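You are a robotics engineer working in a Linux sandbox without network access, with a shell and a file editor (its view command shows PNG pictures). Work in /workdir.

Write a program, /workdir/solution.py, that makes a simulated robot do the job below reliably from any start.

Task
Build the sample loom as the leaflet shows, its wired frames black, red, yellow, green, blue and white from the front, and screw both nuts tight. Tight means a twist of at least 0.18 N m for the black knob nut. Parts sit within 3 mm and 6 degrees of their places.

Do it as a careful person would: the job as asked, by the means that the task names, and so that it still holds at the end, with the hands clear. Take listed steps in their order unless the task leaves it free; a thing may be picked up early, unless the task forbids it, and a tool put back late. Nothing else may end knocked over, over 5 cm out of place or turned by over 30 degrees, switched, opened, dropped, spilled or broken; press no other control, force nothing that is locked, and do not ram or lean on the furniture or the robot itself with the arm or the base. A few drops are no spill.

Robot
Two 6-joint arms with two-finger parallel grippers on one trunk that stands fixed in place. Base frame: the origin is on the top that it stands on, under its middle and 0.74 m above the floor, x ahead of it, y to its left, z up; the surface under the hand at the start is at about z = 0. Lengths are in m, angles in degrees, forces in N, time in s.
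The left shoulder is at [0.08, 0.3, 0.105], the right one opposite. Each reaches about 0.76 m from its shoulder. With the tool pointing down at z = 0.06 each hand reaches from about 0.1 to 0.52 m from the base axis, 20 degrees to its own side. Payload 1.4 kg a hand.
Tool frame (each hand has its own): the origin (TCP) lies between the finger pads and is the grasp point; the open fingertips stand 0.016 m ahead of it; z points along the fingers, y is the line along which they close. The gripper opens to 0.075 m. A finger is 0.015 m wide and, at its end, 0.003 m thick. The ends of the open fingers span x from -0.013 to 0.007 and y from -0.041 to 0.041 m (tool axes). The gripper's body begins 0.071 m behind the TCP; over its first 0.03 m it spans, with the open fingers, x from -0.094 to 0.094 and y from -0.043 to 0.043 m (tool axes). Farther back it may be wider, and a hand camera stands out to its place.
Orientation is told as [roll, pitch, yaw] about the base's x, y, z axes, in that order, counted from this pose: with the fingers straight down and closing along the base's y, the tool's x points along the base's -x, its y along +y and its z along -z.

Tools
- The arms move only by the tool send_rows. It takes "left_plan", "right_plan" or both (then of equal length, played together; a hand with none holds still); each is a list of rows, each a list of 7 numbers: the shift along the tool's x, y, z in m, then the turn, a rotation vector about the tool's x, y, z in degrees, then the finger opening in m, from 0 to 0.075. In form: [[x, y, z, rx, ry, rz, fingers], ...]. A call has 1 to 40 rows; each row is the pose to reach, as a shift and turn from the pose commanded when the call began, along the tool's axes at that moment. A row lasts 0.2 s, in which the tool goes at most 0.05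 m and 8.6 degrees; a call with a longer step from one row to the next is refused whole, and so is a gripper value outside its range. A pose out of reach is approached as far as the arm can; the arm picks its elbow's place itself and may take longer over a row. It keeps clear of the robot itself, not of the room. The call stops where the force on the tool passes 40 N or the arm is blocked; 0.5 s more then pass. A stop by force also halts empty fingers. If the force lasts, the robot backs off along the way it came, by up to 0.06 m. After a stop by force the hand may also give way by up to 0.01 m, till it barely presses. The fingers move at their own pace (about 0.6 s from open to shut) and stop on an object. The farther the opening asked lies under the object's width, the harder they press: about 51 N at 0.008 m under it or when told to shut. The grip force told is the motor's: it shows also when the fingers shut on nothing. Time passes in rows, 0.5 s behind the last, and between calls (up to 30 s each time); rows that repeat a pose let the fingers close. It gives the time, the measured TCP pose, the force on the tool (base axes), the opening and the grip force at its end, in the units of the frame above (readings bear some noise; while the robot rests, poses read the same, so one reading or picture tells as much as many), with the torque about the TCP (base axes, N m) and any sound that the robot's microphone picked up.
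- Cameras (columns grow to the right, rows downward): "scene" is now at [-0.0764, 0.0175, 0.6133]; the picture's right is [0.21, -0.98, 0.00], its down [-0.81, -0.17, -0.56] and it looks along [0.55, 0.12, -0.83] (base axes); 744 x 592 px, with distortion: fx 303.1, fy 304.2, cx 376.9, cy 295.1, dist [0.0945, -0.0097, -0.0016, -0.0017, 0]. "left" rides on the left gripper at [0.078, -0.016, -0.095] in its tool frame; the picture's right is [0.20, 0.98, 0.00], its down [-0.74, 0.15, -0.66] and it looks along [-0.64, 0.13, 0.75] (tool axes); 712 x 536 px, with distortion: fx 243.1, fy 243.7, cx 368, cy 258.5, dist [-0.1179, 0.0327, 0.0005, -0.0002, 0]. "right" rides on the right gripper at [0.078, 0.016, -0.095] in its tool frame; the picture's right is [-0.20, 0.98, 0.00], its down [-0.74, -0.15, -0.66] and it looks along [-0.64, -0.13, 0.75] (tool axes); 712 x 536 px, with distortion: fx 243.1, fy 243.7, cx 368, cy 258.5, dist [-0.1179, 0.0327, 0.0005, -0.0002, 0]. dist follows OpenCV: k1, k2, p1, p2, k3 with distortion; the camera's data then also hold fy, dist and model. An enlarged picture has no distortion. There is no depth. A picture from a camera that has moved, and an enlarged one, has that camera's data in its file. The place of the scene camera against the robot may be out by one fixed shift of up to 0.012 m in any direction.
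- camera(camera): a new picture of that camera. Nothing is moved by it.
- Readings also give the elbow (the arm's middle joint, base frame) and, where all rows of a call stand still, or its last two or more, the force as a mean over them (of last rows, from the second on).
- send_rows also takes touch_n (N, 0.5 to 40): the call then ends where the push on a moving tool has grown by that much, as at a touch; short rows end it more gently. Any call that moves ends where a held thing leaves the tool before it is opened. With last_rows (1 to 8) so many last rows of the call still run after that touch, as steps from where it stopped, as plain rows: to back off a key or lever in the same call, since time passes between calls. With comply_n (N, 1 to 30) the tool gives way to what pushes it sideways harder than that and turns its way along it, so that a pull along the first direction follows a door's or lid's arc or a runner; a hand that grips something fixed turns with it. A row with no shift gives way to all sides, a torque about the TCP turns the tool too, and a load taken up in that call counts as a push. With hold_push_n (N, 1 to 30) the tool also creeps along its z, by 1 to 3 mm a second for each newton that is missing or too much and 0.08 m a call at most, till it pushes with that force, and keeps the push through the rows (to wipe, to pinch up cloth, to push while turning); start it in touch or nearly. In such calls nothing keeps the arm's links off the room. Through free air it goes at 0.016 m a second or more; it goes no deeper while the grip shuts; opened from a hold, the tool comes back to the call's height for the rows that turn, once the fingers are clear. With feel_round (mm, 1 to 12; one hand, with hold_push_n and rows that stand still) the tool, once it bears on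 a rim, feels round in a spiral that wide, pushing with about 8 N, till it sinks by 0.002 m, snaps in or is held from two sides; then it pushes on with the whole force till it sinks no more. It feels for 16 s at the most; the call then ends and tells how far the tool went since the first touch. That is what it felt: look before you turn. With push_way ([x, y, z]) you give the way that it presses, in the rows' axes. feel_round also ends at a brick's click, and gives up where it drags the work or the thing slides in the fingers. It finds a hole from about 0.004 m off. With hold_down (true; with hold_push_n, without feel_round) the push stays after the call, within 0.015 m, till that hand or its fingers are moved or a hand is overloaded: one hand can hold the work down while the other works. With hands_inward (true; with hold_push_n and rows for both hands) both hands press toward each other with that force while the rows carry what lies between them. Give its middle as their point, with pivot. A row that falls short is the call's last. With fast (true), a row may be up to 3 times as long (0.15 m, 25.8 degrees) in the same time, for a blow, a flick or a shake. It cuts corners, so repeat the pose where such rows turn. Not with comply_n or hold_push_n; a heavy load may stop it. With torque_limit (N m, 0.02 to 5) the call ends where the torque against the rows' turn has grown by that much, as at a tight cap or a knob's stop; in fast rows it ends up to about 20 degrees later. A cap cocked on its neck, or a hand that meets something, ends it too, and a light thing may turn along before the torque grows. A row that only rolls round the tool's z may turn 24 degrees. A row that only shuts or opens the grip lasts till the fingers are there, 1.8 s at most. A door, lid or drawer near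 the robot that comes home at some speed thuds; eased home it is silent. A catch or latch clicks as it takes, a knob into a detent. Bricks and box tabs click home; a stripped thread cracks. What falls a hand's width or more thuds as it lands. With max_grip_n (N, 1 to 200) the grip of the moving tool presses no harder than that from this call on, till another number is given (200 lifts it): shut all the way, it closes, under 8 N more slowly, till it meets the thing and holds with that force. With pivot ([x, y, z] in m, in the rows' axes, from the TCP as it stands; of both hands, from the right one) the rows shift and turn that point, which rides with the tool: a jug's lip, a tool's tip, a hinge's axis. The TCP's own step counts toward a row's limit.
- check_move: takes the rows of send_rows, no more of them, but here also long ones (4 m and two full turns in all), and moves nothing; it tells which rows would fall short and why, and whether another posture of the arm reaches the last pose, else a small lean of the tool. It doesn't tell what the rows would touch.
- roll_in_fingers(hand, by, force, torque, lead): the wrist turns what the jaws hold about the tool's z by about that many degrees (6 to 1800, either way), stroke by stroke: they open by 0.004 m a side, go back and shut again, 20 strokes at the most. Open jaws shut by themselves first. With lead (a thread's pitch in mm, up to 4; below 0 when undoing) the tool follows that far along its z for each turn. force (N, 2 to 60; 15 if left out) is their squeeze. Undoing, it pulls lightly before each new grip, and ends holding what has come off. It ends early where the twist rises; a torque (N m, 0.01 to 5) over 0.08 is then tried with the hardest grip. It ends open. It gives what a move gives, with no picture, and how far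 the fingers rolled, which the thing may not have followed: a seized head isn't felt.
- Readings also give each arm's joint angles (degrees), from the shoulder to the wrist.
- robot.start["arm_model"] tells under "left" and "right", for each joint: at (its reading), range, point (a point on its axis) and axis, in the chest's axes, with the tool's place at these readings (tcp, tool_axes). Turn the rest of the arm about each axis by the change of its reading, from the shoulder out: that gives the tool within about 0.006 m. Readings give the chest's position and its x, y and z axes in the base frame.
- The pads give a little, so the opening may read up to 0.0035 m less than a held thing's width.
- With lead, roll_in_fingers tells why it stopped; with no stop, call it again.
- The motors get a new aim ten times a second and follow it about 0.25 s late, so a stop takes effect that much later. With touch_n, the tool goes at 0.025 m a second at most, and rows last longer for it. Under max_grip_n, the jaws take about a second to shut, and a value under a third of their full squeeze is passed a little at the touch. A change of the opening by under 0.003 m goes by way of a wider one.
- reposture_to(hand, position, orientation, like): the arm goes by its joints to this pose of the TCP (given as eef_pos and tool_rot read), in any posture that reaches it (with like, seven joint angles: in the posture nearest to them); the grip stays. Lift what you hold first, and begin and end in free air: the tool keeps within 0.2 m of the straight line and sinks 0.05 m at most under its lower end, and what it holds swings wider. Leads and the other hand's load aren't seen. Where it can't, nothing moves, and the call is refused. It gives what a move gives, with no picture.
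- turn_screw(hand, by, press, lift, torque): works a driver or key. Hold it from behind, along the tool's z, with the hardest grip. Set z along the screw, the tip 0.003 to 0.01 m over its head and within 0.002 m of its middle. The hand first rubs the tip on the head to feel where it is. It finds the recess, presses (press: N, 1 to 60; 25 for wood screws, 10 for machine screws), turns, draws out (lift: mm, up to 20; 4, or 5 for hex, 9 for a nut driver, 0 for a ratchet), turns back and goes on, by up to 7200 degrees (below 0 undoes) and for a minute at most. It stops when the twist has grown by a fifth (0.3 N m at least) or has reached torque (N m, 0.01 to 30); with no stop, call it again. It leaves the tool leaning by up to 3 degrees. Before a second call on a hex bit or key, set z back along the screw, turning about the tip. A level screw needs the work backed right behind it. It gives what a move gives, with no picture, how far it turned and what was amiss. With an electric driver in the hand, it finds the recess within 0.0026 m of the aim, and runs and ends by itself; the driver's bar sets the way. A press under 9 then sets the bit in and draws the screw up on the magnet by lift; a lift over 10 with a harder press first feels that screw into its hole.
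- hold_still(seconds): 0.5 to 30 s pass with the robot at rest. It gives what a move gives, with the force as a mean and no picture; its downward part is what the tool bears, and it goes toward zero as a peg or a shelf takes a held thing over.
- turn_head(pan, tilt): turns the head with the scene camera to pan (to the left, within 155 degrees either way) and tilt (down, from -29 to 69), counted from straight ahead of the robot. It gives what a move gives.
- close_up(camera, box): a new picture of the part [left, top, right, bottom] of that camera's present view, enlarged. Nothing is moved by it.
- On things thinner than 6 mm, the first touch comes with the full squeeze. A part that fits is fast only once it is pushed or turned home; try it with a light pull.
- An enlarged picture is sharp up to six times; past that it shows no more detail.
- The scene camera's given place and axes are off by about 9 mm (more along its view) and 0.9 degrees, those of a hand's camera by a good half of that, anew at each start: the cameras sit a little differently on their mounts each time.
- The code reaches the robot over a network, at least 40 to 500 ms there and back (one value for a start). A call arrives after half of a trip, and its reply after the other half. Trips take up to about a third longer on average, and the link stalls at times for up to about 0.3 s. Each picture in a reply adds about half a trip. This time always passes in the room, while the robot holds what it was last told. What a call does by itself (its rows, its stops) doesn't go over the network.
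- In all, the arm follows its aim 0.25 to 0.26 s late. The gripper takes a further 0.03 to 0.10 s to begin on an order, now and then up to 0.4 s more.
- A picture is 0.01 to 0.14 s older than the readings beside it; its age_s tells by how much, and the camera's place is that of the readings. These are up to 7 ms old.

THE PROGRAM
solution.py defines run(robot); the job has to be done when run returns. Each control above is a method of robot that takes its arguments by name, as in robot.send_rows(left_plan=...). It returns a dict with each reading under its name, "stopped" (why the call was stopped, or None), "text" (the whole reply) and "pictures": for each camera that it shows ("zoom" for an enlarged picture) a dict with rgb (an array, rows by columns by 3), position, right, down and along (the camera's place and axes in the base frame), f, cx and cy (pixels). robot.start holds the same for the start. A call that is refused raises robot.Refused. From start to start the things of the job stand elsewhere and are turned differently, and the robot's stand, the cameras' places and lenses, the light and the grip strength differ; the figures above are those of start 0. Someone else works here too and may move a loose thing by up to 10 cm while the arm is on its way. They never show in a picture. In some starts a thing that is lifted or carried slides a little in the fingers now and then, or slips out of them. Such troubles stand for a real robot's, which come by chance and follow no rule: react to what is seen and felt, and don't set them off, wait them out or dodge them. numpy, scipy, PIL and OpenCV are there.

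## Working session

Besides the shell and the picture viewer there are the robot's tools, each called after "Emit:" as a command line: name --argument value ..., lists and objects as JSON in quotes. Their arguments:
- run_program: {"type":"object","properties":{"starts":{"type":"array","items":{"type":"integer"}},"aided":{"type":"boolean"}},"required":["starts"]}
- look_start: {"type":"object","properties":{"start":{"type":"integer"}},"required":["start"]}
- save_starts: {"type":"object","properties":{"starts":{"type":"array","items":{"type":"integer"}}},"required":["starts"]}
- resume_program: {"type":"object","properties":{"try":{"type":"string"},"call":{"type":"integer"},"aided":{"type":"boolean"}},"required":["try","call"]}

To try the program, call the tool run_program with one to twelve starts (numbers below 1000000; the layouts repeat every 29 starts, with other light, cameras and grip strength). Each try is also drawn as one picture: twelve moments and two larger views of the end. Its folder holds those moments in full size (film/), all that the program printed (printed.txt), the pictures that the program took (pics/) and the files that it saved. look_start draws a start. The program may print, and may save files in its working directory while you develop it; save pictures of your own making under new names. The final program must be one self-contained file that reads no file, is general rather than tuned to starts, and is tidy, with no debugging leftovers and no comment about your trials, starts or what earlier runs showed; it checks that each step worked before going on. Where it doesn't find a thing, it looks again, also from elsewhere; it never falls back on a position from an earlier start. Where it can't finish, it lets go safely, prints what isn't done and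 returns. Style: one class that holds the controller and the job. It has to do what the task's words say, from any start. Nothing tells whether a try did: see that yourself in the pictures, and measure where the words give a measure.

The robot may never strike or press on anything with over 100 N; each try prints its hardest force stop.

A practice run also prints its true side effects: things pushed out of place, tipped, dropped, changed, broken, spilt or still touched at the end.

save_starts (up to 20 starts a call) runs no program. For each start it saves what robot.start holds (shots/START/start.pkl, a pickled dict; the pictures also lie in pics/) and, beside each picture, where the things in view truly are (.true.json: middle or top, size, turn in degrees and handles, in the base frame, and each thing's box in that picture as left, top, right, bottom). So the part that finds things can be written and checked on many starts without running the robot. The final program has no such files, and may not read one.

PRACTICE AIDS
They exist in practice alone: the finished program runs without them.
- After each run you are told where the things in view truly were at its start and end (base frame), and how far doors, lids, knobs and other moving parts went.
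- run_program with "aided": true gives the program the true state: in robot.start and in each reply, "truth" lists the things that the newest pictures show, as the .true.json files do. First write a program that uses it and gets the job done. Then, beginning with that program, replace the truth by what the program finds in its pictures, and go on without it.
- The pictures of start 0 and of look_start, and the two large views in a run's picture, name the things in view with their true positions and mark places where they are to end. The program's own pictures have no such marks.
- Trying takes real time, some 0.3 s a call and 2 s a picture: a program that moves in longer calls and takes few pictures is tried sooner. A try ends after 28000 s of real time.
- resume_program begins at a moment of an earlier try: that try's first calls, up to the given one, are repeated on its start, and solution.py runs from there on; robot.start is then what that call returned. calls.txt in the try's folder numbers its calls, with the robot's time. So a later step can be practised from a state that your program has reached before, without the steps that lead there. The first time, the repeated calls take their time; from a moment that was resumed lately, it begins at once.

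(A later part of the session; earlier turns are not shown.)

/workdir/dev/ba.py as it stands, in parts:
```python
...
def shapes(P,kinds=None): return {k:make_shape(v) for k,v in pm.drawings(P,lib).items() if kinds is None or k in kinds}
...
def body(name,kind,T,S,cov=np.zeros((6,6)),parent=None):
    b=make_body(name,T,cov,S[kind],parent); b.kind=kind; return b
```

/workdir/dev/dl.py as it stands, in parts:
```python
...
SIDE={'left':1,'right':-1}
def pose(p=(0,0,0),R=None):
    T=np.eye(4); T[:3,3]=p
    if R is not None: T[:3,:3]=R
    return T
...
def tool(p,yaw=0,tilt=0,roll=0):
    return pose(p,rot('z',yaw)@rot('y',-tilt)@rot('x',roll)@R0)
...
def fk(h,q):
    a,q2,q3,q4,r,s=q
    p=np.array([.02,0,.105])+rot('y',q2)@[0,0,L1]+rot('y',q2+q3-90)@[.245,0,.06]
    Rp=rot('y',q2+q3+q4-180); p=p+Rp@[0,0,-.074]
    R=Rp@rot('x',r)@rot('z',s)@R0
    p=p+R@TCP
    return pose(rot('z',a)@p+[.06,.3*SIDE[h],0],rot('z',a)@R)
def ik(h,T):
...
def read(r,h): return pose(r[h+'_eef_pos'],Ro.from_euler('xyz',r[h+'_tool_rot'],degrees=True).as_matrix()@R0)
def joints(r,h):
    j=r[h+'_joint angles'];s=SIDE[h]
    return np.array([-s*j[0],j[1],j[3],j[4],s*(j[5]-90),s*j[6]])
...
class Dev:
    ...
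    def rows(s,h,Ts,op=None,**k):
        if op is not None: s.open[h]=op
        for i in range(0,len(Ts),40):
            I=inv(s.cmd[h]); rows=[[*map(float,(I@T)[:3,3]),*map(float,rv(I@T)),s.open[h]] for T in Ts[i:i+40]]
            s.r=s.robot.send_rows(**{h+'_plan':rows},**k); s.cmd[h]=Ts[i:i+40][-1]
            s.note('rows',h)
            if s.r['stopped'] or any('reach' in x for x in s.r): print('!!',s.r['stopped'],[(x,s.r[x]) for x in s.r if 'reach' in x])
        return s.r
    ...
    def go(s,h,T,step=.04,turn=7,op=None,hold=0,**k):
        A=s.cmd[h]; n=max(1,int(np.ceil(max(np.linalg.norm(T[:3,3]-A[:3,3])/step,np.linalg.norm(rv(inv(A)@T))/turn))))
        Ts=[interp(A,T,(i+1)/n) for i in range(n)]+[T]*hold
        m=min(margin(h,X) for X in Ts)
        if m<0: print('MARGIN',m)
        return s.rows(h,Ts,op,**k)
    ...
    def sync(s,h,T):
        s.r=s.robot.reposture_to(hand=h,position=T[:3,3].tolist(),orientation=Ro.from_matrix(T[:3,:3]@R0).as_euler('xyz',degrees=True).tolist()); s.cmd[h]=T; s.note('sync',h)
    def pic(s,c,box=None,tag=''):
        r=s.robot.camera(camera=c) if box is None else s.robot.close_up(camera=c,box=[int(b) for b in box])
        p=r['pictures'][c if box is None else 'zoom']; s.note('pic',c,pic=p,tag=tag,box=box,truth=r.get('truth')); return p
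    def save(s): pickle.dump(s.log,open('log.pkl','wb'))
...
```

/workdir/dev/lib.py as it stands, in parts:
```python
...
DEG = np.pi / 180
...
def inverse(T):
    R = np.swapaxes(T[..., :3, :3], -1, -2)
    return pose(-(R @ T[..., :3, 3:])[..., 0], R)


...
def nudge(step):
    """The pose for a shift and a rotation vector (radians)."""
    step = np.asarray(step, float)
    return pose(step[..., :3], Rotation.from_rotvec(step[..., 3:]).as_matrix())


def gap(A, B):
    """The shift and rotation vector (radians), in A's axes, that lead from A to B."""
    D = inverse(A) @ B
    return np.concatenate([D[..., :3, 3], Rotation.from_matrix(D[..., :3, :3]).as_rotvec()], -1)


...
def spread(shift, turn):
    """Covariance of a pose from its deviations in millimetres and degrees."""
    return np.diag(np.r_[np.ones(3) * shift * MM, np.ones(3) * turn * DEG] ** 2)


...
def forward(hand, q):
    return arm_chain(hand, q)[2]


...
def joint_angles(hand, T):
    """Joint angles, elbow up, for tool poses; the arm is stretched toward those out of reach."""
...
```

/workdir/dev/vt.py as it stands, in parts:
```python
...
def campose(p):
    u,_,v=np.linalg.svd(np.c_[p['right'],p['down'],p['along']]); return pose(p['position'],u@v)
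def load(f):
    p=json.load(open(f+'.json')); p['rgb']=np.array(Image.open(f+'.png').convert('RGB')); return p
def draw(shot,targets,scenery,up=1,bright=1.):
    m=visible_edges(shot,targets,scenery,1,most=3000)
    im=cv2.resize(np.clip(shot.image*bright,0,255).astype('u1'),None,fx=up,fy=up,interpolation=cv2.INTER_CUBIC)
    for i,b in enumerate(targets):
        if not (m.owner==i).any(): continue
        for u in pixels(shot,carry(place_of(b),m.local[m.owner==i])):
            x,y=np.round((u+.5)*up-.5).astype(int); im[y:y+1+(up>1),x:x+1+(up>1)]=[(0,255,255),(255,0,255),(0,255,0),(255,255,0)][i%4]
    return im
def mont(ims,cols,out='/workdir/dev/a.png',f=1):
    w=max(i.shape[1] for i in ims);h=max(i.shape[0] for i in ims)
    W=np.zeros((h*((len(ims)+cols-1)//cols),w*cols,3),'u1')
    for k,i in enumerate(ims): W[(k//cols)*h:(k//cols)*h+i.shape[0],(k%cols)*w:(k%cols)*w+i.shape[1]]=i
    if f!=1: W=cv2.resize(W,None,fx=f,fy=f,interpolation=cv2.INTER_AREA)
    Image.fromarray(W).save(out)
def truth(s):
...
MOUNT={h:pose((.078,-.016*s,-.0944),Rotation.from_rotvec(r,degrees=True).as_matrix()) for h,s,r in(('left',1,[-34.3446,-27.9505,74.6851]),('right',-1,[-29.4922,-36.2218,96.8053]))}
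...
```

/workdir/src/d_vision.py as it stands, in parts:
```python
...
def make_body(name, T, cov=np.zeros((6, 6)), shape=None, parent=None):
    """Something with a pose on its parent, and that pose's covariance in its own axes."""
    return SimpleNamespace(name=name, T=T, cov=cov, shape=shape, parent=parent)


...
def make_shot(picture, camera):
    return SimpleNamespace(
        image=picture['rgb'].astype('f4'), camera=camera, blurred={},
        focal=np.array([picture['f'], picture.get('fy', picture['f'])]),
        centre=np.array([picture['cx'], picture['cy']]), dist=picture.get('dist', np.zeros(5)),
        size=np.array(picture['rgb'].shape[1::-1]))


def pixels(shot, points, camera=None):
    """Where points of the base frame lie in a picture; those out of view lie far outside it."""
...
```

View /workdir/dev/a.png

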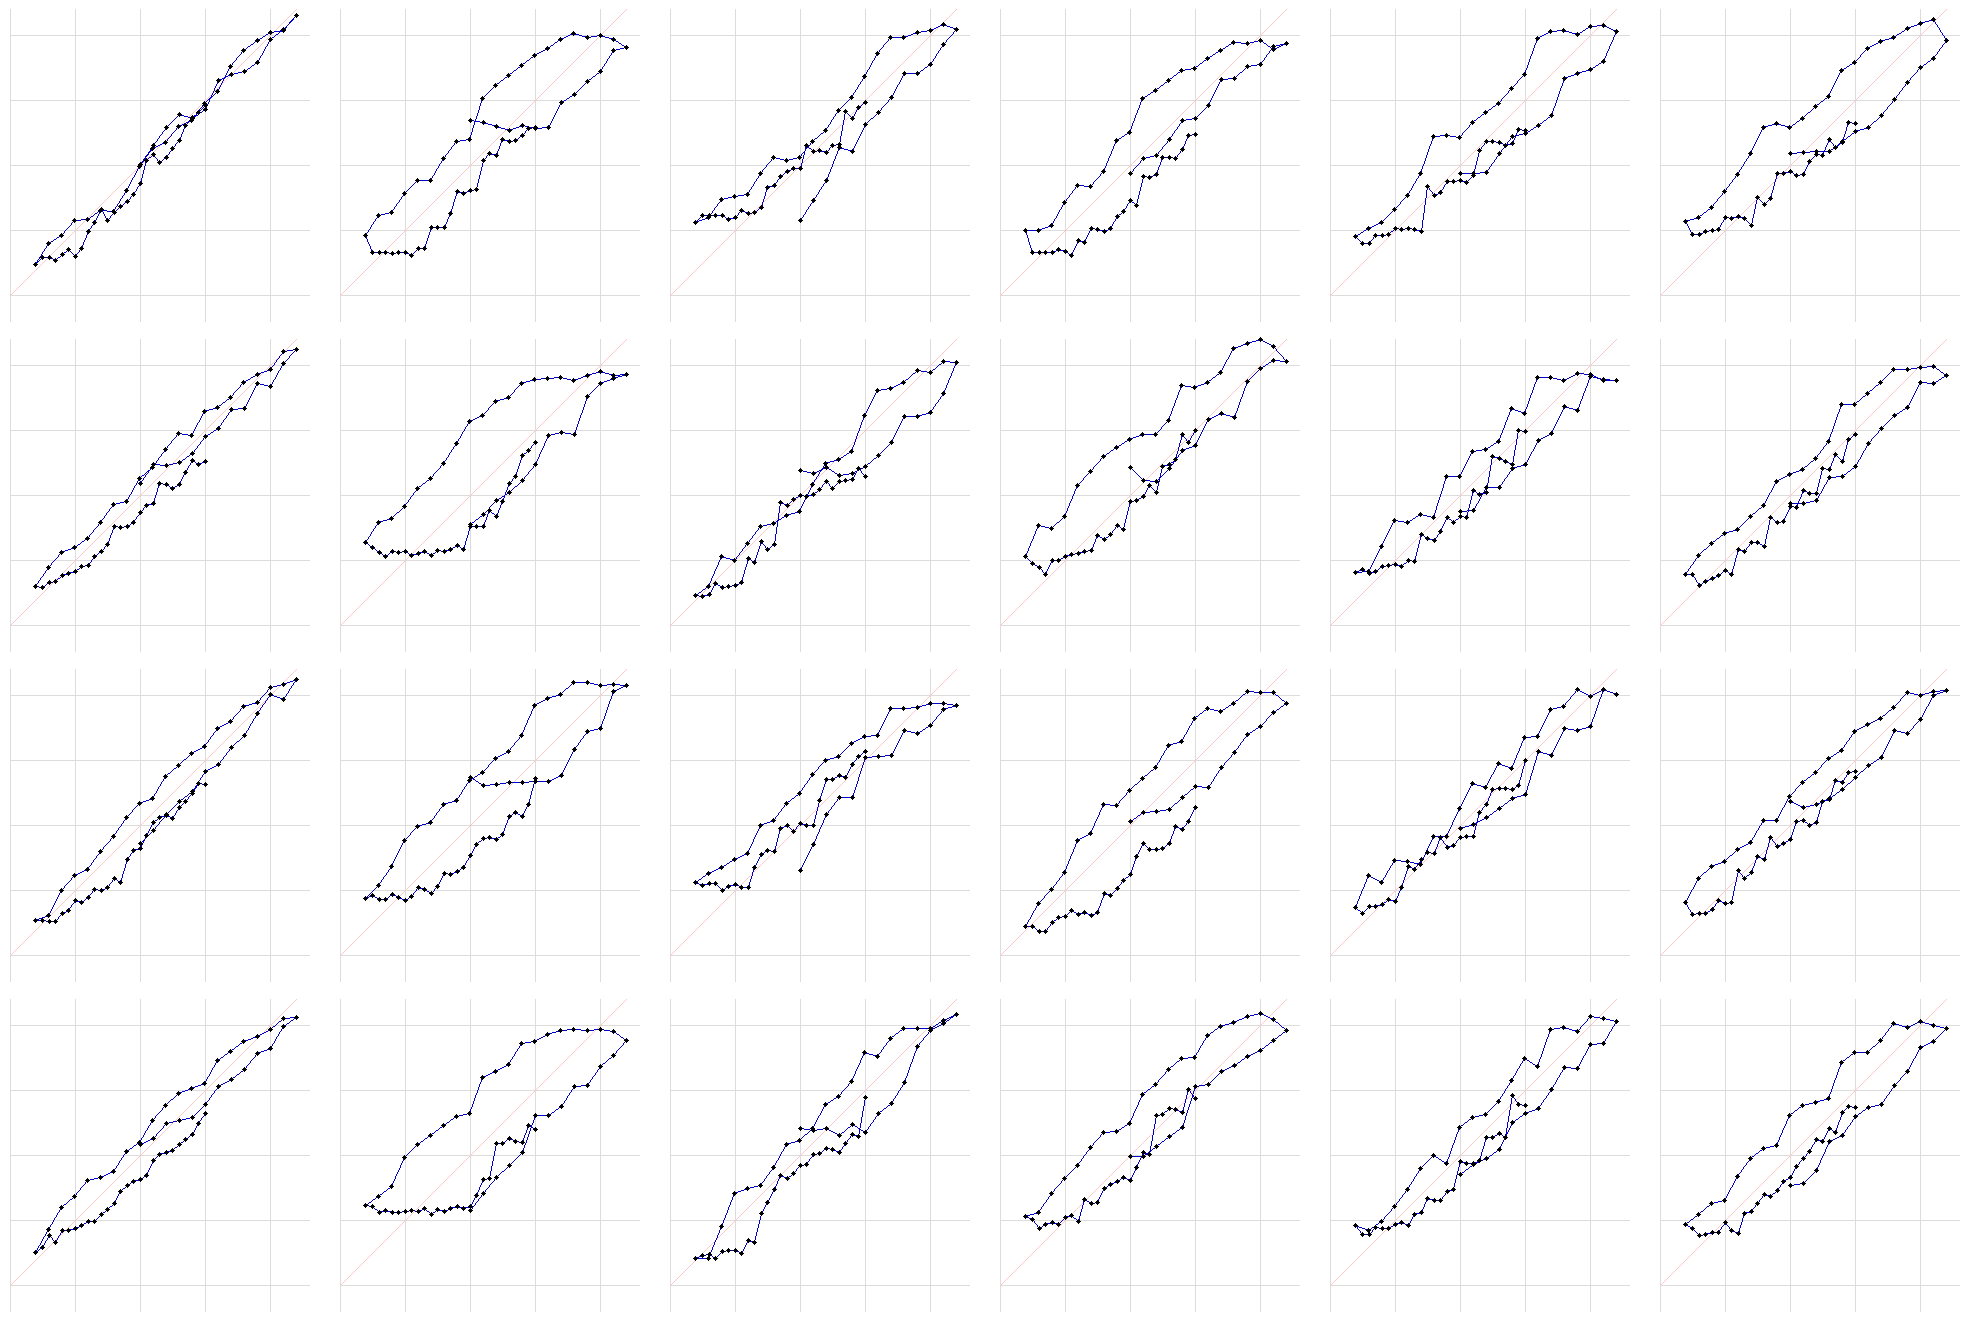

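```bash
cd /workdir/dev && cat > g2.py <<'EOF'
from vt import *
import dl
for run in('006','007'):
  log=pickle.load(open(f'/workdir/runs/{run}_start3/log.pkl','rb'))
  for h in SIDE:
    E=[];F=[];G=[]
    for e in log:
        r=e['r'];T=dl.read(r,h);K=forward(h,dl.joints(r,h))
        if e['h']==h: E.append(np.r_[(T-K)[:3,3]*1000,gap(K,T)[3:]/DEG])
        if e['kind']=='pic' and e['h']==h and e['box'] is None:
            F.append(gap(MOUNT[h],inverse(T)@campose(e['pic']))*np.r_[[1000]*3,[1/DEG]*3]);G.append(gap(MOUNT[h],inverse(K)@campose(e['pic']))*np.r_[[1000]*3,[1/DEG]*3])
    for n,X in(('read-fk',E),('cam-read',F),('cam-fk',G)): print(run,h,n,len(X),np.mean(X,0).round(2),np.std(X,0).round(2))
print({k:v for k,v in log[-1]['r'].items()}); print({k:v for k,v in [e for e in log if e['kind']=='pic'][0]['pic'].items() if k!='rgb'})
for e in log[-20:]: print(e['r']['left_eef_pos'],e['r']['left_tool_rot'],e['r']['left_joint angles'],e['r']['right_eef_pos'],e['r']['right_tool_rot'],e['r']['right_joint angles'])
EOF
python g2.py
```

```text
006 left read-fk 41 [-0.02  0.09  0.02  0.    0.02 -0.02] [0.21 0.29 0.23 0.06 0.04 0.05]
006 left cam-read 10 [ 0.5   0.74  0.66 -0.01 -0.04  0.01] [0.59 0.34 0.24 0.03 0.05 0.03]
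006 left cam-fk 10 [ 0.57  0.76  0.6   0.   -0.02 -0.01] [0.72 0.33 0.23 0.04 0.03 0.06]
006 right read-fk 20 [-0.01 -0.07  0.15 -0.01 -0.03  0.  ] [0.22 0.18 0.16 0.02 0.06 0.05]
006 right cam-read 6 [-0.16  0.79  0.38 -0.01 -0.03 -0.01] [0.44 0.26 0.31 0.03 0.04 0.01]
006 right cam-fk 6 [-0.18  0.8   0.3  -0.02 -0.04  0.01] [0.44 0.32 0.27 0.07 0.02 0.04]
007 left read-fk 67 [-0.    0.09 -0.03 -0.01  0.   -0.  ] [0.17 0.18 0.18 0.04 0.04 0.05]
007 left cam-read 3 [-0.91  0.46  0.77  0.03 -0.03 -0.03] [0.16 0.15 0.31 0.02 0.02 0.  ]
007 left cam-fk 3 [-0.99  0.43  0.92  0.   -0.01 -0.02] [0.27 0.26 0.33 0.01 0.04 0.04]
007 right read-fk 5 [ 0.12 -0.03  0.18  0.02 -0.06  0.01] [0.13 0.05 0.22 0.07 0.06 0.02]
007 right cam-read 1 [-0.97  0.37  0.31  0.03  0.01  0.01] [0. 0. 0. 0. 0. 0.]
007 right cam-fk 1 [-0.92  0.49  0.22 -0.11 -0.06 -0.02] [0. 0. 0. 0. 0. 0.]
{'stopped': None, 't': 79.9, 'left_eef_pos': [0.2992, 0.1595, 0.126], 'left_tool_rot': [-0.2, -14.6, -9.7], 'left_wrist_force': [-0.4, -0.7, -0.6], 'left_ft_torque': [-0.03, -0.01, 0.0], 'left_grip_width': 0.0747, 'left_gripper_force': 0.0, 'left_joint angles': [30.3, -2.6, 0.0, 106.1, 62.7, 94.9, 19.9], 'left_elbow': [0.067, 0.296, 0.3691], 'right_eef_pos': [0.2197, -0.2478, 0.1991], 'right_tool_rot': [0.3, -19.9, 0.5], 'right_wrist_force': [-0.4, -0.5, 0.6], 'right_ft_torque': [0.02, 0.01, 0.0], 'right_grip_width': 0.0, 'right_gripper_force': 44.0, 'right_joint angles': [19.5, -27.5, 0.0, 107.6, 80.9, 96.1, 18.0], 'right_elbow': [-0.0361, -0.3339, 0.3387], "left joints allow a turn about the tool's z of": [150.0, -100.0], 'chest position': [0.0002, 0.0001, 0.105], 'chest axes': [[1.0, 0.0, 0.0], [0.0, 1.0, 0.0], [0.0, 0.0, 1.0]], 'head pan, tilt': [-7.0, 50.5]}
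{'position': array([0.3352, 0.0802, 0.2031]), 'right': array([-0.9929,  0.0833, -0.0847]), 'down': array([-0.0413,  0.4272,  0.9032]), 'along': array([ 0.1115,  0.9003, -0.4207]), 'f': 243.1, 'cx': 368.0, 'cy': 258.5, 'fy': 243.7, 'dist': array([-0.1179,  0.0327,  0.0005, -0.0002,  0.    ]), 'model': 'radial', 'age_s': 0.104}
[0.2979, 0.1565, 0.1294] [-0.3, -14.7, -10.1] [30.9, -2.6, 0.0, 105.4, 63.3, 94.8, 20.1] [0.22, -0.2478, 0.1993] [0.3, -19.9, 0.5] [19.6, -27.4, 0.0, 107.5, 80.9, 96.1, 17.9]
[0.2979, 0.1565, 0.1294] [-0.3, -14.7, -10.1] [30.9, -2.6, 0.0, 105.4, 63.3, 94.8, 20.1] [0.22, -0.2478, 0.1993] [0.3, -19.9, 0.5] [19.6, -27.4, 0.0, 107.5, 80.9, 96.1, 17.9]
[0.2975, 0.1546, 0.1297] [-0.4, -14.8, -10.1] [31.3, -2.6, 0.0, 105.2, 63.4, 94.9, 20.5] [0.22, -0.2478, 0.1993] [0.3, -19.9, 0.5] [19.6, -27.4, 0.0, 107.5, 80.9, 96.1, 17.9]
[0.2997, 0.1586, 0.1297] [-0.3, -14.8, -9.8] [30.3, -2.6, 0.0, 105.3, 63.3, 94.9, 20.0] [0.22, -0.2478, 0.1993] [0.3, -19.9, 0.5] [19.6, -27.4, 0.0, 107.5, 80.9, 96.1, 17.9]
[0.2996, 0.1586, 0.1298] [-0.3, -14.8, -9.7] [30.4, -2.6, 0.0, 105.3, 63.4, 94.9, 20.0] [0.22, -0.2478, 0.1993] [0.3, -19.9, 0.5] [19.6, -27.5, 0.0, 107.5, 80.9, 96.1, 17.9]
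[0.2992, 0.1589, 0.1299] [-0.2, -14.7, -9.8] [30.4, -2.6, 0.0, 105.2, 63.5, 94.9, 20.0] [0.22, -0.2478, 0.1993] [0.3, -19.9, 0.5] [19.6, -27.5, 0.0, 107.5, 80.9, 96.1, 17.9]
[0.2989, 0.159, 0.1301] [-0.2, -14.6, -9.8] [30.4, -2.6, 0.0, 105.1, 63.7, 94.9, 20.0] [0.22, -0.2478, 0.1993] [0.3, -19.9, 0.5] [19.6, -27.5, 0.0, 107.5, 80.9, 96.1, 17.9]
[0.2994, 0.1591, 0.132] [-0.2, -14.7, -9.7] [30.3, -2.6, 0.0, 104.7, 64.0, 94.9, 20.0] [0.22, -0.2479, 0.1992] [0.3, -19.9, 0.5] [19.5, -27.5, 0.0, 107.5, 80.9, 96.1, 18.0]
[0.2991, 0.1592, 0.1325] [-0.2, -14.6, -9.7] [30.3, -2.6, 0.0, 104.6, 64.2, 94.9, 20.0] [0.2199, -0.2479, 0.1992] [0.3, -19.9, 0.5] [19.5, -27.5, 0.0, 107.5, 80.9, 96.1, 18.0]
[0.2998, 0.1586, 0.1339] [-0.3, -14.8, -9.7] [30.4, -2.6, 0.0, 104.3, 64.3, 94.9, 20.0] [0.2199, -0.2479, 0.1992] [0.3, -19.9, 0.5] [19.5, -27.5, 0.0, 107.5, 80.9, 96.1, 18.0]
[0.2989, 0.1584, 0.1341] [-0.2, -14.7, -9.9] [30.5, -2.6, 0.0, 104.3, 64.4, 94.9, 20.0] [0.2199, -0.2479, 0.1992] [0.3, -19.9, 0.5] [19.5, -27.5, 0.0, 107.5, 80.9, 96.1, 18.0]
[0.2996, 0.1586, 0.1339] [-0.3, -14.8, -9.8] [30.4, -2.6, 0.0, 104.3, 64.3, 94.9, 20.0] [0.2199, -0.2479, 0.1992] [0.3, -19.9, 0.5] [19.5, -27.5, 0.0, 107.5, 80.9, 96.1, 18.0]
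[0.2995, 0.1586, 0.1322] [-0.3, -14.8, -9.8] [30.4, -2.6, 0.0, 104.7, 63.9, 94.9, 20.0] [0.2199, -0.2479, 0.1992] [0.3, -19.9, 0.5] [19.5, -27.5, 0.0, 107.5, 80.9, 96.1, 18.0]
[0.2996, 0.1588, 0.1311] [-0.3, -14.7, -9.8] [30.4, -2.6, 0.0, 104.9, 63.8, 94.9, 20.0] [0.2199, -0.2479, 0.1992] [0.3, -19.9, 0.5] [19.5, -27.5, 0.0, 107.5, 80.9, 96.1, 18.0]
[0.2995, 0.1588, 0.1299] [-0.2, -14.7, -9.8] [30.4, -2.6, 0.0, 105.2, 63.5, 94.9, 20.0] [0.2199, -0.2479, 0.1992] [0.3, -19.9, 0.5] [19.5, -27.5, 0.0, 107.5, 80.9, 96.1, 18.0]
[0.299, 0.159, 0.1287] [-0.2, -14.6, -9.8] [30.4, -2.6, 0.0, 105.5, 63.3, 94.9, 20.0] [0.2199, -0.2479, 0.1992] [0.3, -19.9, 0.5] [19.5, -27.5, 0.0, 107.5, 80.9, 96.1, 18.0]
[0.2999, 0.1587, 0.1278] [-0.3, -14.8, -9.7] [30.3, -2.6, 0.0, 105.7, 62.9, 94.9, 20.0] [0.2198, -0.2478, 0.1992] [0.3, -19.9, 0.5] [19.5, -27.5, 0.0, 107.5, 80.9, 96.1, 18.0]
[0.2999, 0.1587, 0.1278] [-0.3, -14.8, -9.7] [30.3, -2.6, 0.0, 105.7, 62.9, 94.9, 20.0] [0.2198, -0.2478, 0.1991] [0.3, -19.9, 0.5] [19.5, -27.5, 0.0, 107.6, 80.9, 96.1, 18.0]
[0.2997, 0.1587, 0.1261] [-0.3, -14.8, -9.7] [30.4, -2.6, 0.0, 106.1, 62.5, 94.9, 20.0] [0.2197, -0.2478, 0.1991] [0.3, -19.9, 0.5] [19.5, -27.5, 0.0, 107.6, 80.9, 96.1, 18.0]
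[0.2992, 0.1595, 0.126] [-0.2, -14.6, -9.7] [30.3, -2.6, 0.0, 106.1, 62.7, 94.9, 19.9] [0.2197, -0.2478, 0.1991] [0.3, -19.9, 0.5] [19.5, -27.5, 0.0, 107.6, 80.9, 96.1, 18.0]
```

```bash
cd /workdir && cat > solution.py <<'EOF'
import sys; sys.path.insert(0,'/workdir/dev')
from dl import *
def run(robot):
    d=Dev(robot); h='left'
    try:
        T0=tool((.33,.03,.205),-20,25)
        d.go(h,tool((.385,.295,.19),0,18)); d.go(h,tool((.3,.2,.22),-10,25),op=.012); d.go(h,T0); d.sync(h,T0)
        q0=ik(h,T0); print(q0)
        for b in([0,0,712,536],[100,0,612,386],[178,30,534,298]):
            t=time.time();p=d.pic(h,b,'test');print(b,time.time()-t,p['rgb'].shape,p['f'],p['cx'],p['cy'])
        for a in [*np.arange(0,1.51,.25),*np.arange(1.25,-1.51,-.25),*np.arange(-1.35,.51,.15)]:
            d.rows(h,[fk(h,q0+a*np.array([1,1,-1,1,1,1]))]); d.pic(h,[130,10,582,350],f'{a:.2f}')
        for a in(2,-2,0):
            d.rows(h,[fk(h,q0+a*np.array([1,1,-1,1,1,1]))]*2); d.pic(h,[130,10,582,350],f'{a:.2f}');d.pic(h,[130,10,582,350],f'{a:.2f}')
    finally: d.save()
EOF
```

```text
(no output)
```

Emit:
run_program --starts '[3]'

```text
start 3: the program crashed; ended at 42 s after 75 calls; force stops 0; side effects: none; picture: runs/009_start3/film.png
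truly, at the start (base frame, m): loom base middle [0.38, -0.057, 0.078], turned -94.0 degrees; loom side frame middle [0.355, 0.324, 0.064], turned -90.0 degrees; loom side frame middle [0.355, 0.272, 0.064], turned -90.0 degrees; red heddle shaft middle [0.457, -0.292, 0.047], turned -90.0 degrees; yellow heddle shaft middle [0.352, -0.292, 0.047], turned -90.0 degrees; green heddle shaft middle [0.492, -0.292, 0.047], turned -90.0 degrees; blue heddle shaft middle [0.422, -0.292, 0.047], turned -90.0 degrees; black reed middle [0.527, -0.292, 0.047], turned -90.0 degrees; white raddle middle [0.387, -0.292, 0.047], turned -90.0 degrees; purple warp beam middle [0.296, -0.394, 0.016], turned 97.0 degrees; bare cloth beam middle [0.15, -0.349, 0.016], turned 80.0 degrees; cross bar middle [0.159, -0.104, 0.008], turned -52.0 degrees; cross bar middle [0.263, 0.182, 0.008], turned 10.0 degrees; top rail middle [0.305, 0.114, 0.006], turned 3.0 degrees; black knob nut middle [0.399, 0.202, 0.008], turned -108.0 degrees; black knob nut middle [0.462, 0.132, 0.008], turned -78.0 degrees
truly, at the end (base frame, m): loom base middle [0.38, -0.057, 0.078], turned -94.0 degrees; loom side frame middle [0.355, 0.324, 0.064], turned -90.0 degrees; loom side frame middle [0.355, 0.272, 0.064], turned -90.0 degrees; red heddle shaft middle [0.457, -0.292, 0.047], turned -90.0 degrees; yellow heddle shaft middle [0.352, -0.292, 0.047], turned -90.0 degrees; green heddle shaft middle [0.492, -0.292, 0.047], turned -90.0 degrees; blue heddle shaft middle [0.422, -0.292, 0.047], turned -90.0 degrees; black reed middle [0.527, -0.292, 0.047], turned -90.0 degrees; white raddle middle [0.387, -0.292, 0.047], turned -90.0 degrees; purple warp beam middle [0.296, -0.394, 0.016],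 turned 97.0 degrees; bare cloth beam middle [0.15, -0.349, 0.016], turned 80.0 degrees; cross bar middle [0.159, -0.104, 0.008], turned -52.0 degrees; cross bar middle [0.263, 0.182, 0.008], turned 10.0 degrees; top rail middle [0.305, 0.114, 0.006], turned 3.0 degrees; black knob nut middle [0.399, 0.202, 0.008], turned -108.0 degrees; black knob nut middle [0.462, 0.132, 0.008], turned -78.0 degrees
[-47.0771  14.8756  69.7929  72.7834  11.0912  24.8594]
[0, 0, 712, 536] 1.6021361351013184 (539, 712, 3) 219.7 364.8 259.7
[100, 0, 612, 386] 0.9145214557647705 (539, 712, 3) 302.5 372.5 359.8
[178, 30, 534, 298] 0.875124454498291 (539, 712, 3) 434.2 379.6 459.8
Traceback (most recent call last):
  File "solution.py", line 14, in run
    d.rows(h,[fk(h,q0+a*np.array([1,1,-1,1,1,1]))]*2); d.pic(h,[130,10,582,350],f'{a:.2f}');d.pic(h,[130,10,582,350],f'{a:.2f}')
    ~~~~~~^^^^^^^^^^^^^^^^^^^^^^^^^^^^^^^^^^^^^^^^^^^
  File "/workdir/dev/dl.py", line 56, in rows
    s.r=s.robot.send_rows(**{h+'_plan':rows},**k); s.cmd[h]=Ts[i:i+40][-1]
        ~~~~~~~~~~~~~~~~~^^^^^^^^^^^^^^^^^^^^^^^^
Refused: row 1 steps farther than a row can; nothing moved
```

```bash
cd /workdir/dev && cat > g3.py <<'EOF'
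from ba import *
import dl
P,_=pickle.load(open('dims.pkl','rb'));_,mounts=pickle.load(open('fing.pkl','rb'))
S=shapes(P);rng=np.random.default_rng(0);h='left'
st=pickle.load(open(f'/workdir/shots/3/start.pkl','rb'))
B=[body(f'{k}{j}',k,T,S) for j,(k,T) in enumerate(truth(3))]
log=pickle.load(open(f'/workdir/runs/009_start3/log.pkl','rb'));out=[];ims=[]
off=nudge(np.r_[0,0,0,np.array([-.7,-.4,-3.5])*DEG]);first=True
for e in log:
    if e['kind']!='pic': continue
    p=e['pic'];R=dl.read(e['r'],h)
    tool=make_body('tool',R@off,spread(3,1) if first else spread(1,.3));first=False
    cam=make_body('cam',mounts[3,h],parent=tool);w=e['r'][h+'_grip_width']
    G=[body('g',f'{n}{h}{s}',pose((0,s*w/2,0)),S,parent=tool) for s in(1,-1) for n in('finger','root')]+[body('palm','palm',np.eye(4),S,parent=tool)]
    shot=make_shot(p,cam);t=time.time();r=fit([shot],B[:1],B+G,rng);off=inverse(R)@tool.T
    if e['tag']=='test': ims.append(draw(shot,B,B+G));print(time.time()-t,r.score,gap(R,tool.T)*np.r_[[1000]*3,[1/DEG]*3],np.sqrt(np.diag(r.covs[0][1]))*np.r_[[1000]*3,[1/DEG]*3]);continue
    out.append((joint_angles(h,e['cmd'][h]),joint_angles(h,R),joint_angles(h,tool.T),(tool.T-R)[:3,3]*1000,(campose(p)-R@MOUNT[h])[:3,3]*1000,dl.joints(e['r'],h)))
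c,r,t,d,cp,jr=map(np.array,zip(*out))
np.set_printoptions(precision=2)
for i in range(len(c)): print(f'{c[i,0]-c[0,0]:5.2f}',r[i]-c[0],(t-r)[i]-(t-r).mean(0),d[i]-d.mean(0))
print((t-r).std(0),d.std(0),cp.std(0),(jr-r).std(0))
mont(ims,3)
EOF
python g3.py
```

```text
0.22390270233154297 0.7157546035076433 [ 0.4806 -0.4715 -0.0902 -0.6099  0.0636 -3.6156] [0.3447 0.2687 0.2852 0.0872 0.0943 0.0532]
0.2424311637878418 0.7127507875154072 [ 0.6488 -0.6589  0.     -0.6324  0.0438 -3.6177] [0.2281 0.1834 0.1959 0.0593 0.0638 0.0368]
0.2222306728363037 0.7004904002491391 [ 0.7036 -0.8013  0.1445 -0.6314 -0.0186 -3.6079] [0.1681 0.1399 0.1452 0.044  0.0469 0.0289]
 0.00 [ 0.13 -0.48  0.56 -0.41 -0.23 -0.36] [ 0.2  -0.08  0.09 -0.09 -0.07 -0.09] [0.79 0.87 0.13]
 0.25 [ 0.18 -0.52  0.63 -0.49  0.12  0.03] [ 0.16  0.01 -0.03  0.03 -0.04 -0.03] [0.71 0.7  0.07]
 0.50 [ 0.4  -0.11  0.34 -0.15  0.18  0.02] [-0.04 -0.12  0.16 -0.12  0.04 -0.02] [-0.22  0.02  0.06]
 0.75 [ 0.62  0.44 -0.35  0.53  0.35  0.29] [-0.1  -0.07  0.12 -0.09 -0.1  -0.07] [-0.69 -0.6  -0.08]
 1.00 [ 0.92  0.66 -0.72  0.85  0.7   0.5 ] [-0.1  -0.15  0.16 -0.09 -0.09 -0.07] [-0.84 -0.42  0.16]
 1.25 [ 1.02  0.53 -0.45  0.67  0.87  0.59] [-0.09  0.07 -0.13  0.09 -0.08 -0.04] [-0.43 -0.68  0.12]
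 1.50 [ 1.28  0.88 -0.93  1.04  1.34  1.12] [-0.13 -0.11  0.2  -0.13 -0.07 -0.  ] [-0.76 -0.71 -0.2 ]
 1.25 [ 1.27  1.02 -1.21  1.29  1.07  1.15] [-0.1  -0.13  0.11 -0.08  0.08  0.06] [-0.34 -0.27  0.35]
 1.00 [ 1.07  0.95 -1.27  1.32  1.12  1.13] [ 0.1  -0.07  0.15 -0.11  0.03  0.08] [ 0.59  0.48 -0.16]
 0.75 [ 0.72  1.01 -1.37  1.38  1.14  1.18] [ 0.11 -0.06  0.13 -0.1   0.03  0.03] [ 0.62  0.57 -0.16]
 0.50 [ 0.74  0.89 -1.16  0.94  0.66  0.73] [ 0.11  0.06 -0.07  0.08  0.05  0.13] [ 0.64  0.56 -0.09]
 0.25 [ 0.53  0.94 -0.89  0.84  0.45  0.78] [ 0.15  0.03 -0.05  0.04  0.04  0.02] [ 0.85  0.75 -0.  ]
 0.00 [ 0.16  0.56 -0.13  0.21  0.41  0.43] [ 0.18  0.18 -0.21  0.15  0.05  0.05] [ 1.15  0.7  -0.21]
-0.25 [-0.1   0.18  0.31 -0.06 -0.04  0.18] [ 0.15  0.11 -0.11  0.07  0.09  0.09] [ 0.98  0.66 -0.15]
-0.50 [-0.38  0.25  0.18  0.03  0.    0.07] [ 0.18  0.02  0.06 -0.05  0.05  0.07] [ 0.96  0.84 -0.34]
-0.75 [-0.54 -0.15  0.42 -0.45 -0.62 -0.54] [0.15 0.01 0.01 0.01 0.08 0.09] [ 0.79  0.87 -0.14]
-1.00 [-0.84 -0.36  0.55 -0.45 -0.58 -0.56] [ 0.2   0.11 -0.08  0.04 -0.01 -0.02] [ 1.1   0.78 -0.3 ]
-1.25 [-1.1  -0.83  1.17 -1.19 -1.1  -0.88] [0.12 0.01 0.05 0.02 0.12 0.08] [ 0.59  0.93 -0.38]
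-1.50 [-1.27 -0.93  1.35 -1.24 -1.06 -1.  ] [ 0.2   0.08 -0.07  0.06  0.07  0.01] [ 1.1   1.05 -0.18]
-1.35 [-1.2  -1.06  1.52 -1.38 -1.05 -1.08] [ 0.13  0.04 -0.01  0.02  0.02  0.  ] [ 0.61  0.68 -0.19]
-1.20 [-1.03 -1.06  1.52 -1.34 -1.21 -1.13] [-0.04  0.04 -0.04  0.06  0.05 -0.02] [-0.2   0.05 -0.14]
-1.05 [-0.99 -1.04  1.02 -0.96 -1.18 -1.18] [-0.07  0.03 -0.09  0.09 -0.    0.03] [-0.51 -0.24  0.15]
-0.90 [-0.99 -1.02  1.   -0.92 -1.1  -1.  ] [-0.09  0.03 -0.09  0.08 -0.06 -0.09] [-0.63 -0.39  0.21]
-0.75 [-0.81 -1.02  0.95 -0.88 -1.13 -1.07] [-0.14  0.02 -0.05  0.05  0.02  0.  ] [-0.73 -0.52  0.07]
-0.60 [-0.72 -1.    0.98 -0.85 -0.95 -1.05] [-0.17  0.01 -0.1   0.05  0.03  0.02] [-0.79 -0.73  0.38]
-0.45 [-0.7  -1.02  1.   -0.86 -0.71 -0.8 ] [-0.15  0.01 -0.08  0.03  0.03 -0.  ] [-0.66 -0.69  0.29]
-0.30 [-0.39 -0.8   0.85 -0.57 -0.65 -0.74] [-0.15  0.02 -0.08  0.05  0.01 -0.01] [-0.69 -0.65  0.24]
-0.15 [-0.4  -0.6   0.64 -0.52 -0.3  -0.46] [-0.12  0.02 -0.06  0.05 -0.05 -0.08] [-0.69 -0.58  0.13]
 0.00 [-0.21 -0.46  0.3  -0.34 -0.34 -0.54] [-0.15 -0.05  0.04 -0.03  0.    0.  ] [-0.78 -0.63  0.14]
 0.15 [ 0.07 -0.08  0.02  0.03 -0.31 -0.43] [-0.08  0.02 -0.02  0.05 -0.07 -0.02] [-0.64 -0.4  -0.14]
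 0.30 [ 0.37  0.01 -0.1   0.16 -0.32 -0.32] [-0.09 -0.03  0.05 -0.06 -0.1  -0.07] [-0.56 -0.64 -0.01]
 0.45 [ 0.42  0.25 -0.54  0.48 -0.08 -0.16] [-0.14  0.03 -0.02  0.    0.01  0.02] [-0.61 -0.75 -0.09]
 2.00 [ 1.74  1.69 -1.91  1.92  1.58  1.76] [-0.1  -0.05  0.03 -0.08 -0.09 -0.08] [-0.34 -0.81  0.21]
 2.00 [ 1.74  1.69 -1.91  1.92  1.58  1.76] [-0.1  -0.05  0.02 -0.08 -0.08 -0.07] [-0.35 -0.82  0.25]
[0.13 0.07 0.1  0.07 0.06 0.06] [0.71 0.66 0.2 ] [0.15 0.18 0.17] [0.04 0.05 0.09 0.07 0.05 0.05]
```

View /workdir/dev/a.png

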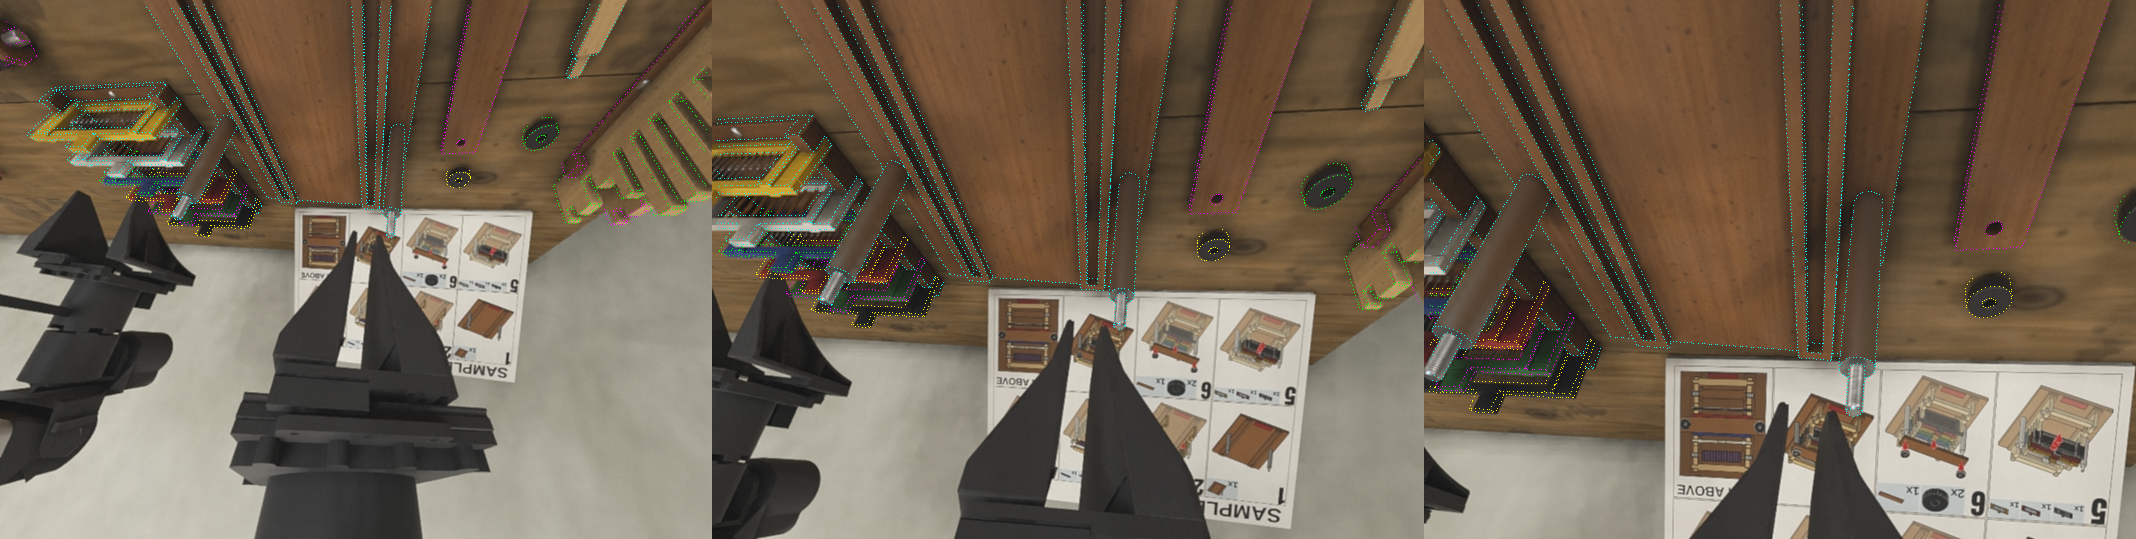

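```bash
cd /workdir/dev && cat > h1.py <<'EOF'
from ba import *
import sys
ims=[]
for s in map(int,sys.argv[1:]):
    p=load(f'/workdir/shots/{s}/pics/000_scene');shot=make_shot(p,make_body('c',campose(p)))
    g=.002;X,Y=np.meshgrid(np.arange(.95,-.15,-g),np.arange(.9,-.7,-g),indexing='ij')
    u=pixels(shot,np.stack([X,Y,0*X],-1));im=cv2.remap(p['rgb'],u.astype('f4'),None,cv2.INTER_CUBIC)
    for x in np.arange(-.1,1,.1): cv2.line(im,(0,int((.95-x)/g)),(15,int((.95-x)/g)),(0,255,255));cv2.putText(im,f'{x:.1f}',(16,int((.95-x)/g)+4),0,.4,(0,255,255))
    for y in np.arange(-.6,.9,.1): cv2.putText(im,f'{y:.1f}',(int((.9-y)/g)-10,545),0,.4,(0,255,255))
    for x in np.arange(-.1,1,.1):
        for y in np.arange(-.6,.9,.1): cv2.circle(im,(int((.9-y)/g),int((.95-x)/g)),1,(0,255,255))
    b=truth(s)[0][1];cv2.putText(im,f'{s} base {b[0,3]:.3f} {b[1,3]:.3f}',(300,15),0,.5,(255,255,0));ims.append(im)
mont(ims,3)
EOF
python h1.py 3 0 13 22 8 1 5 17 26
```

```text
(no output)
```

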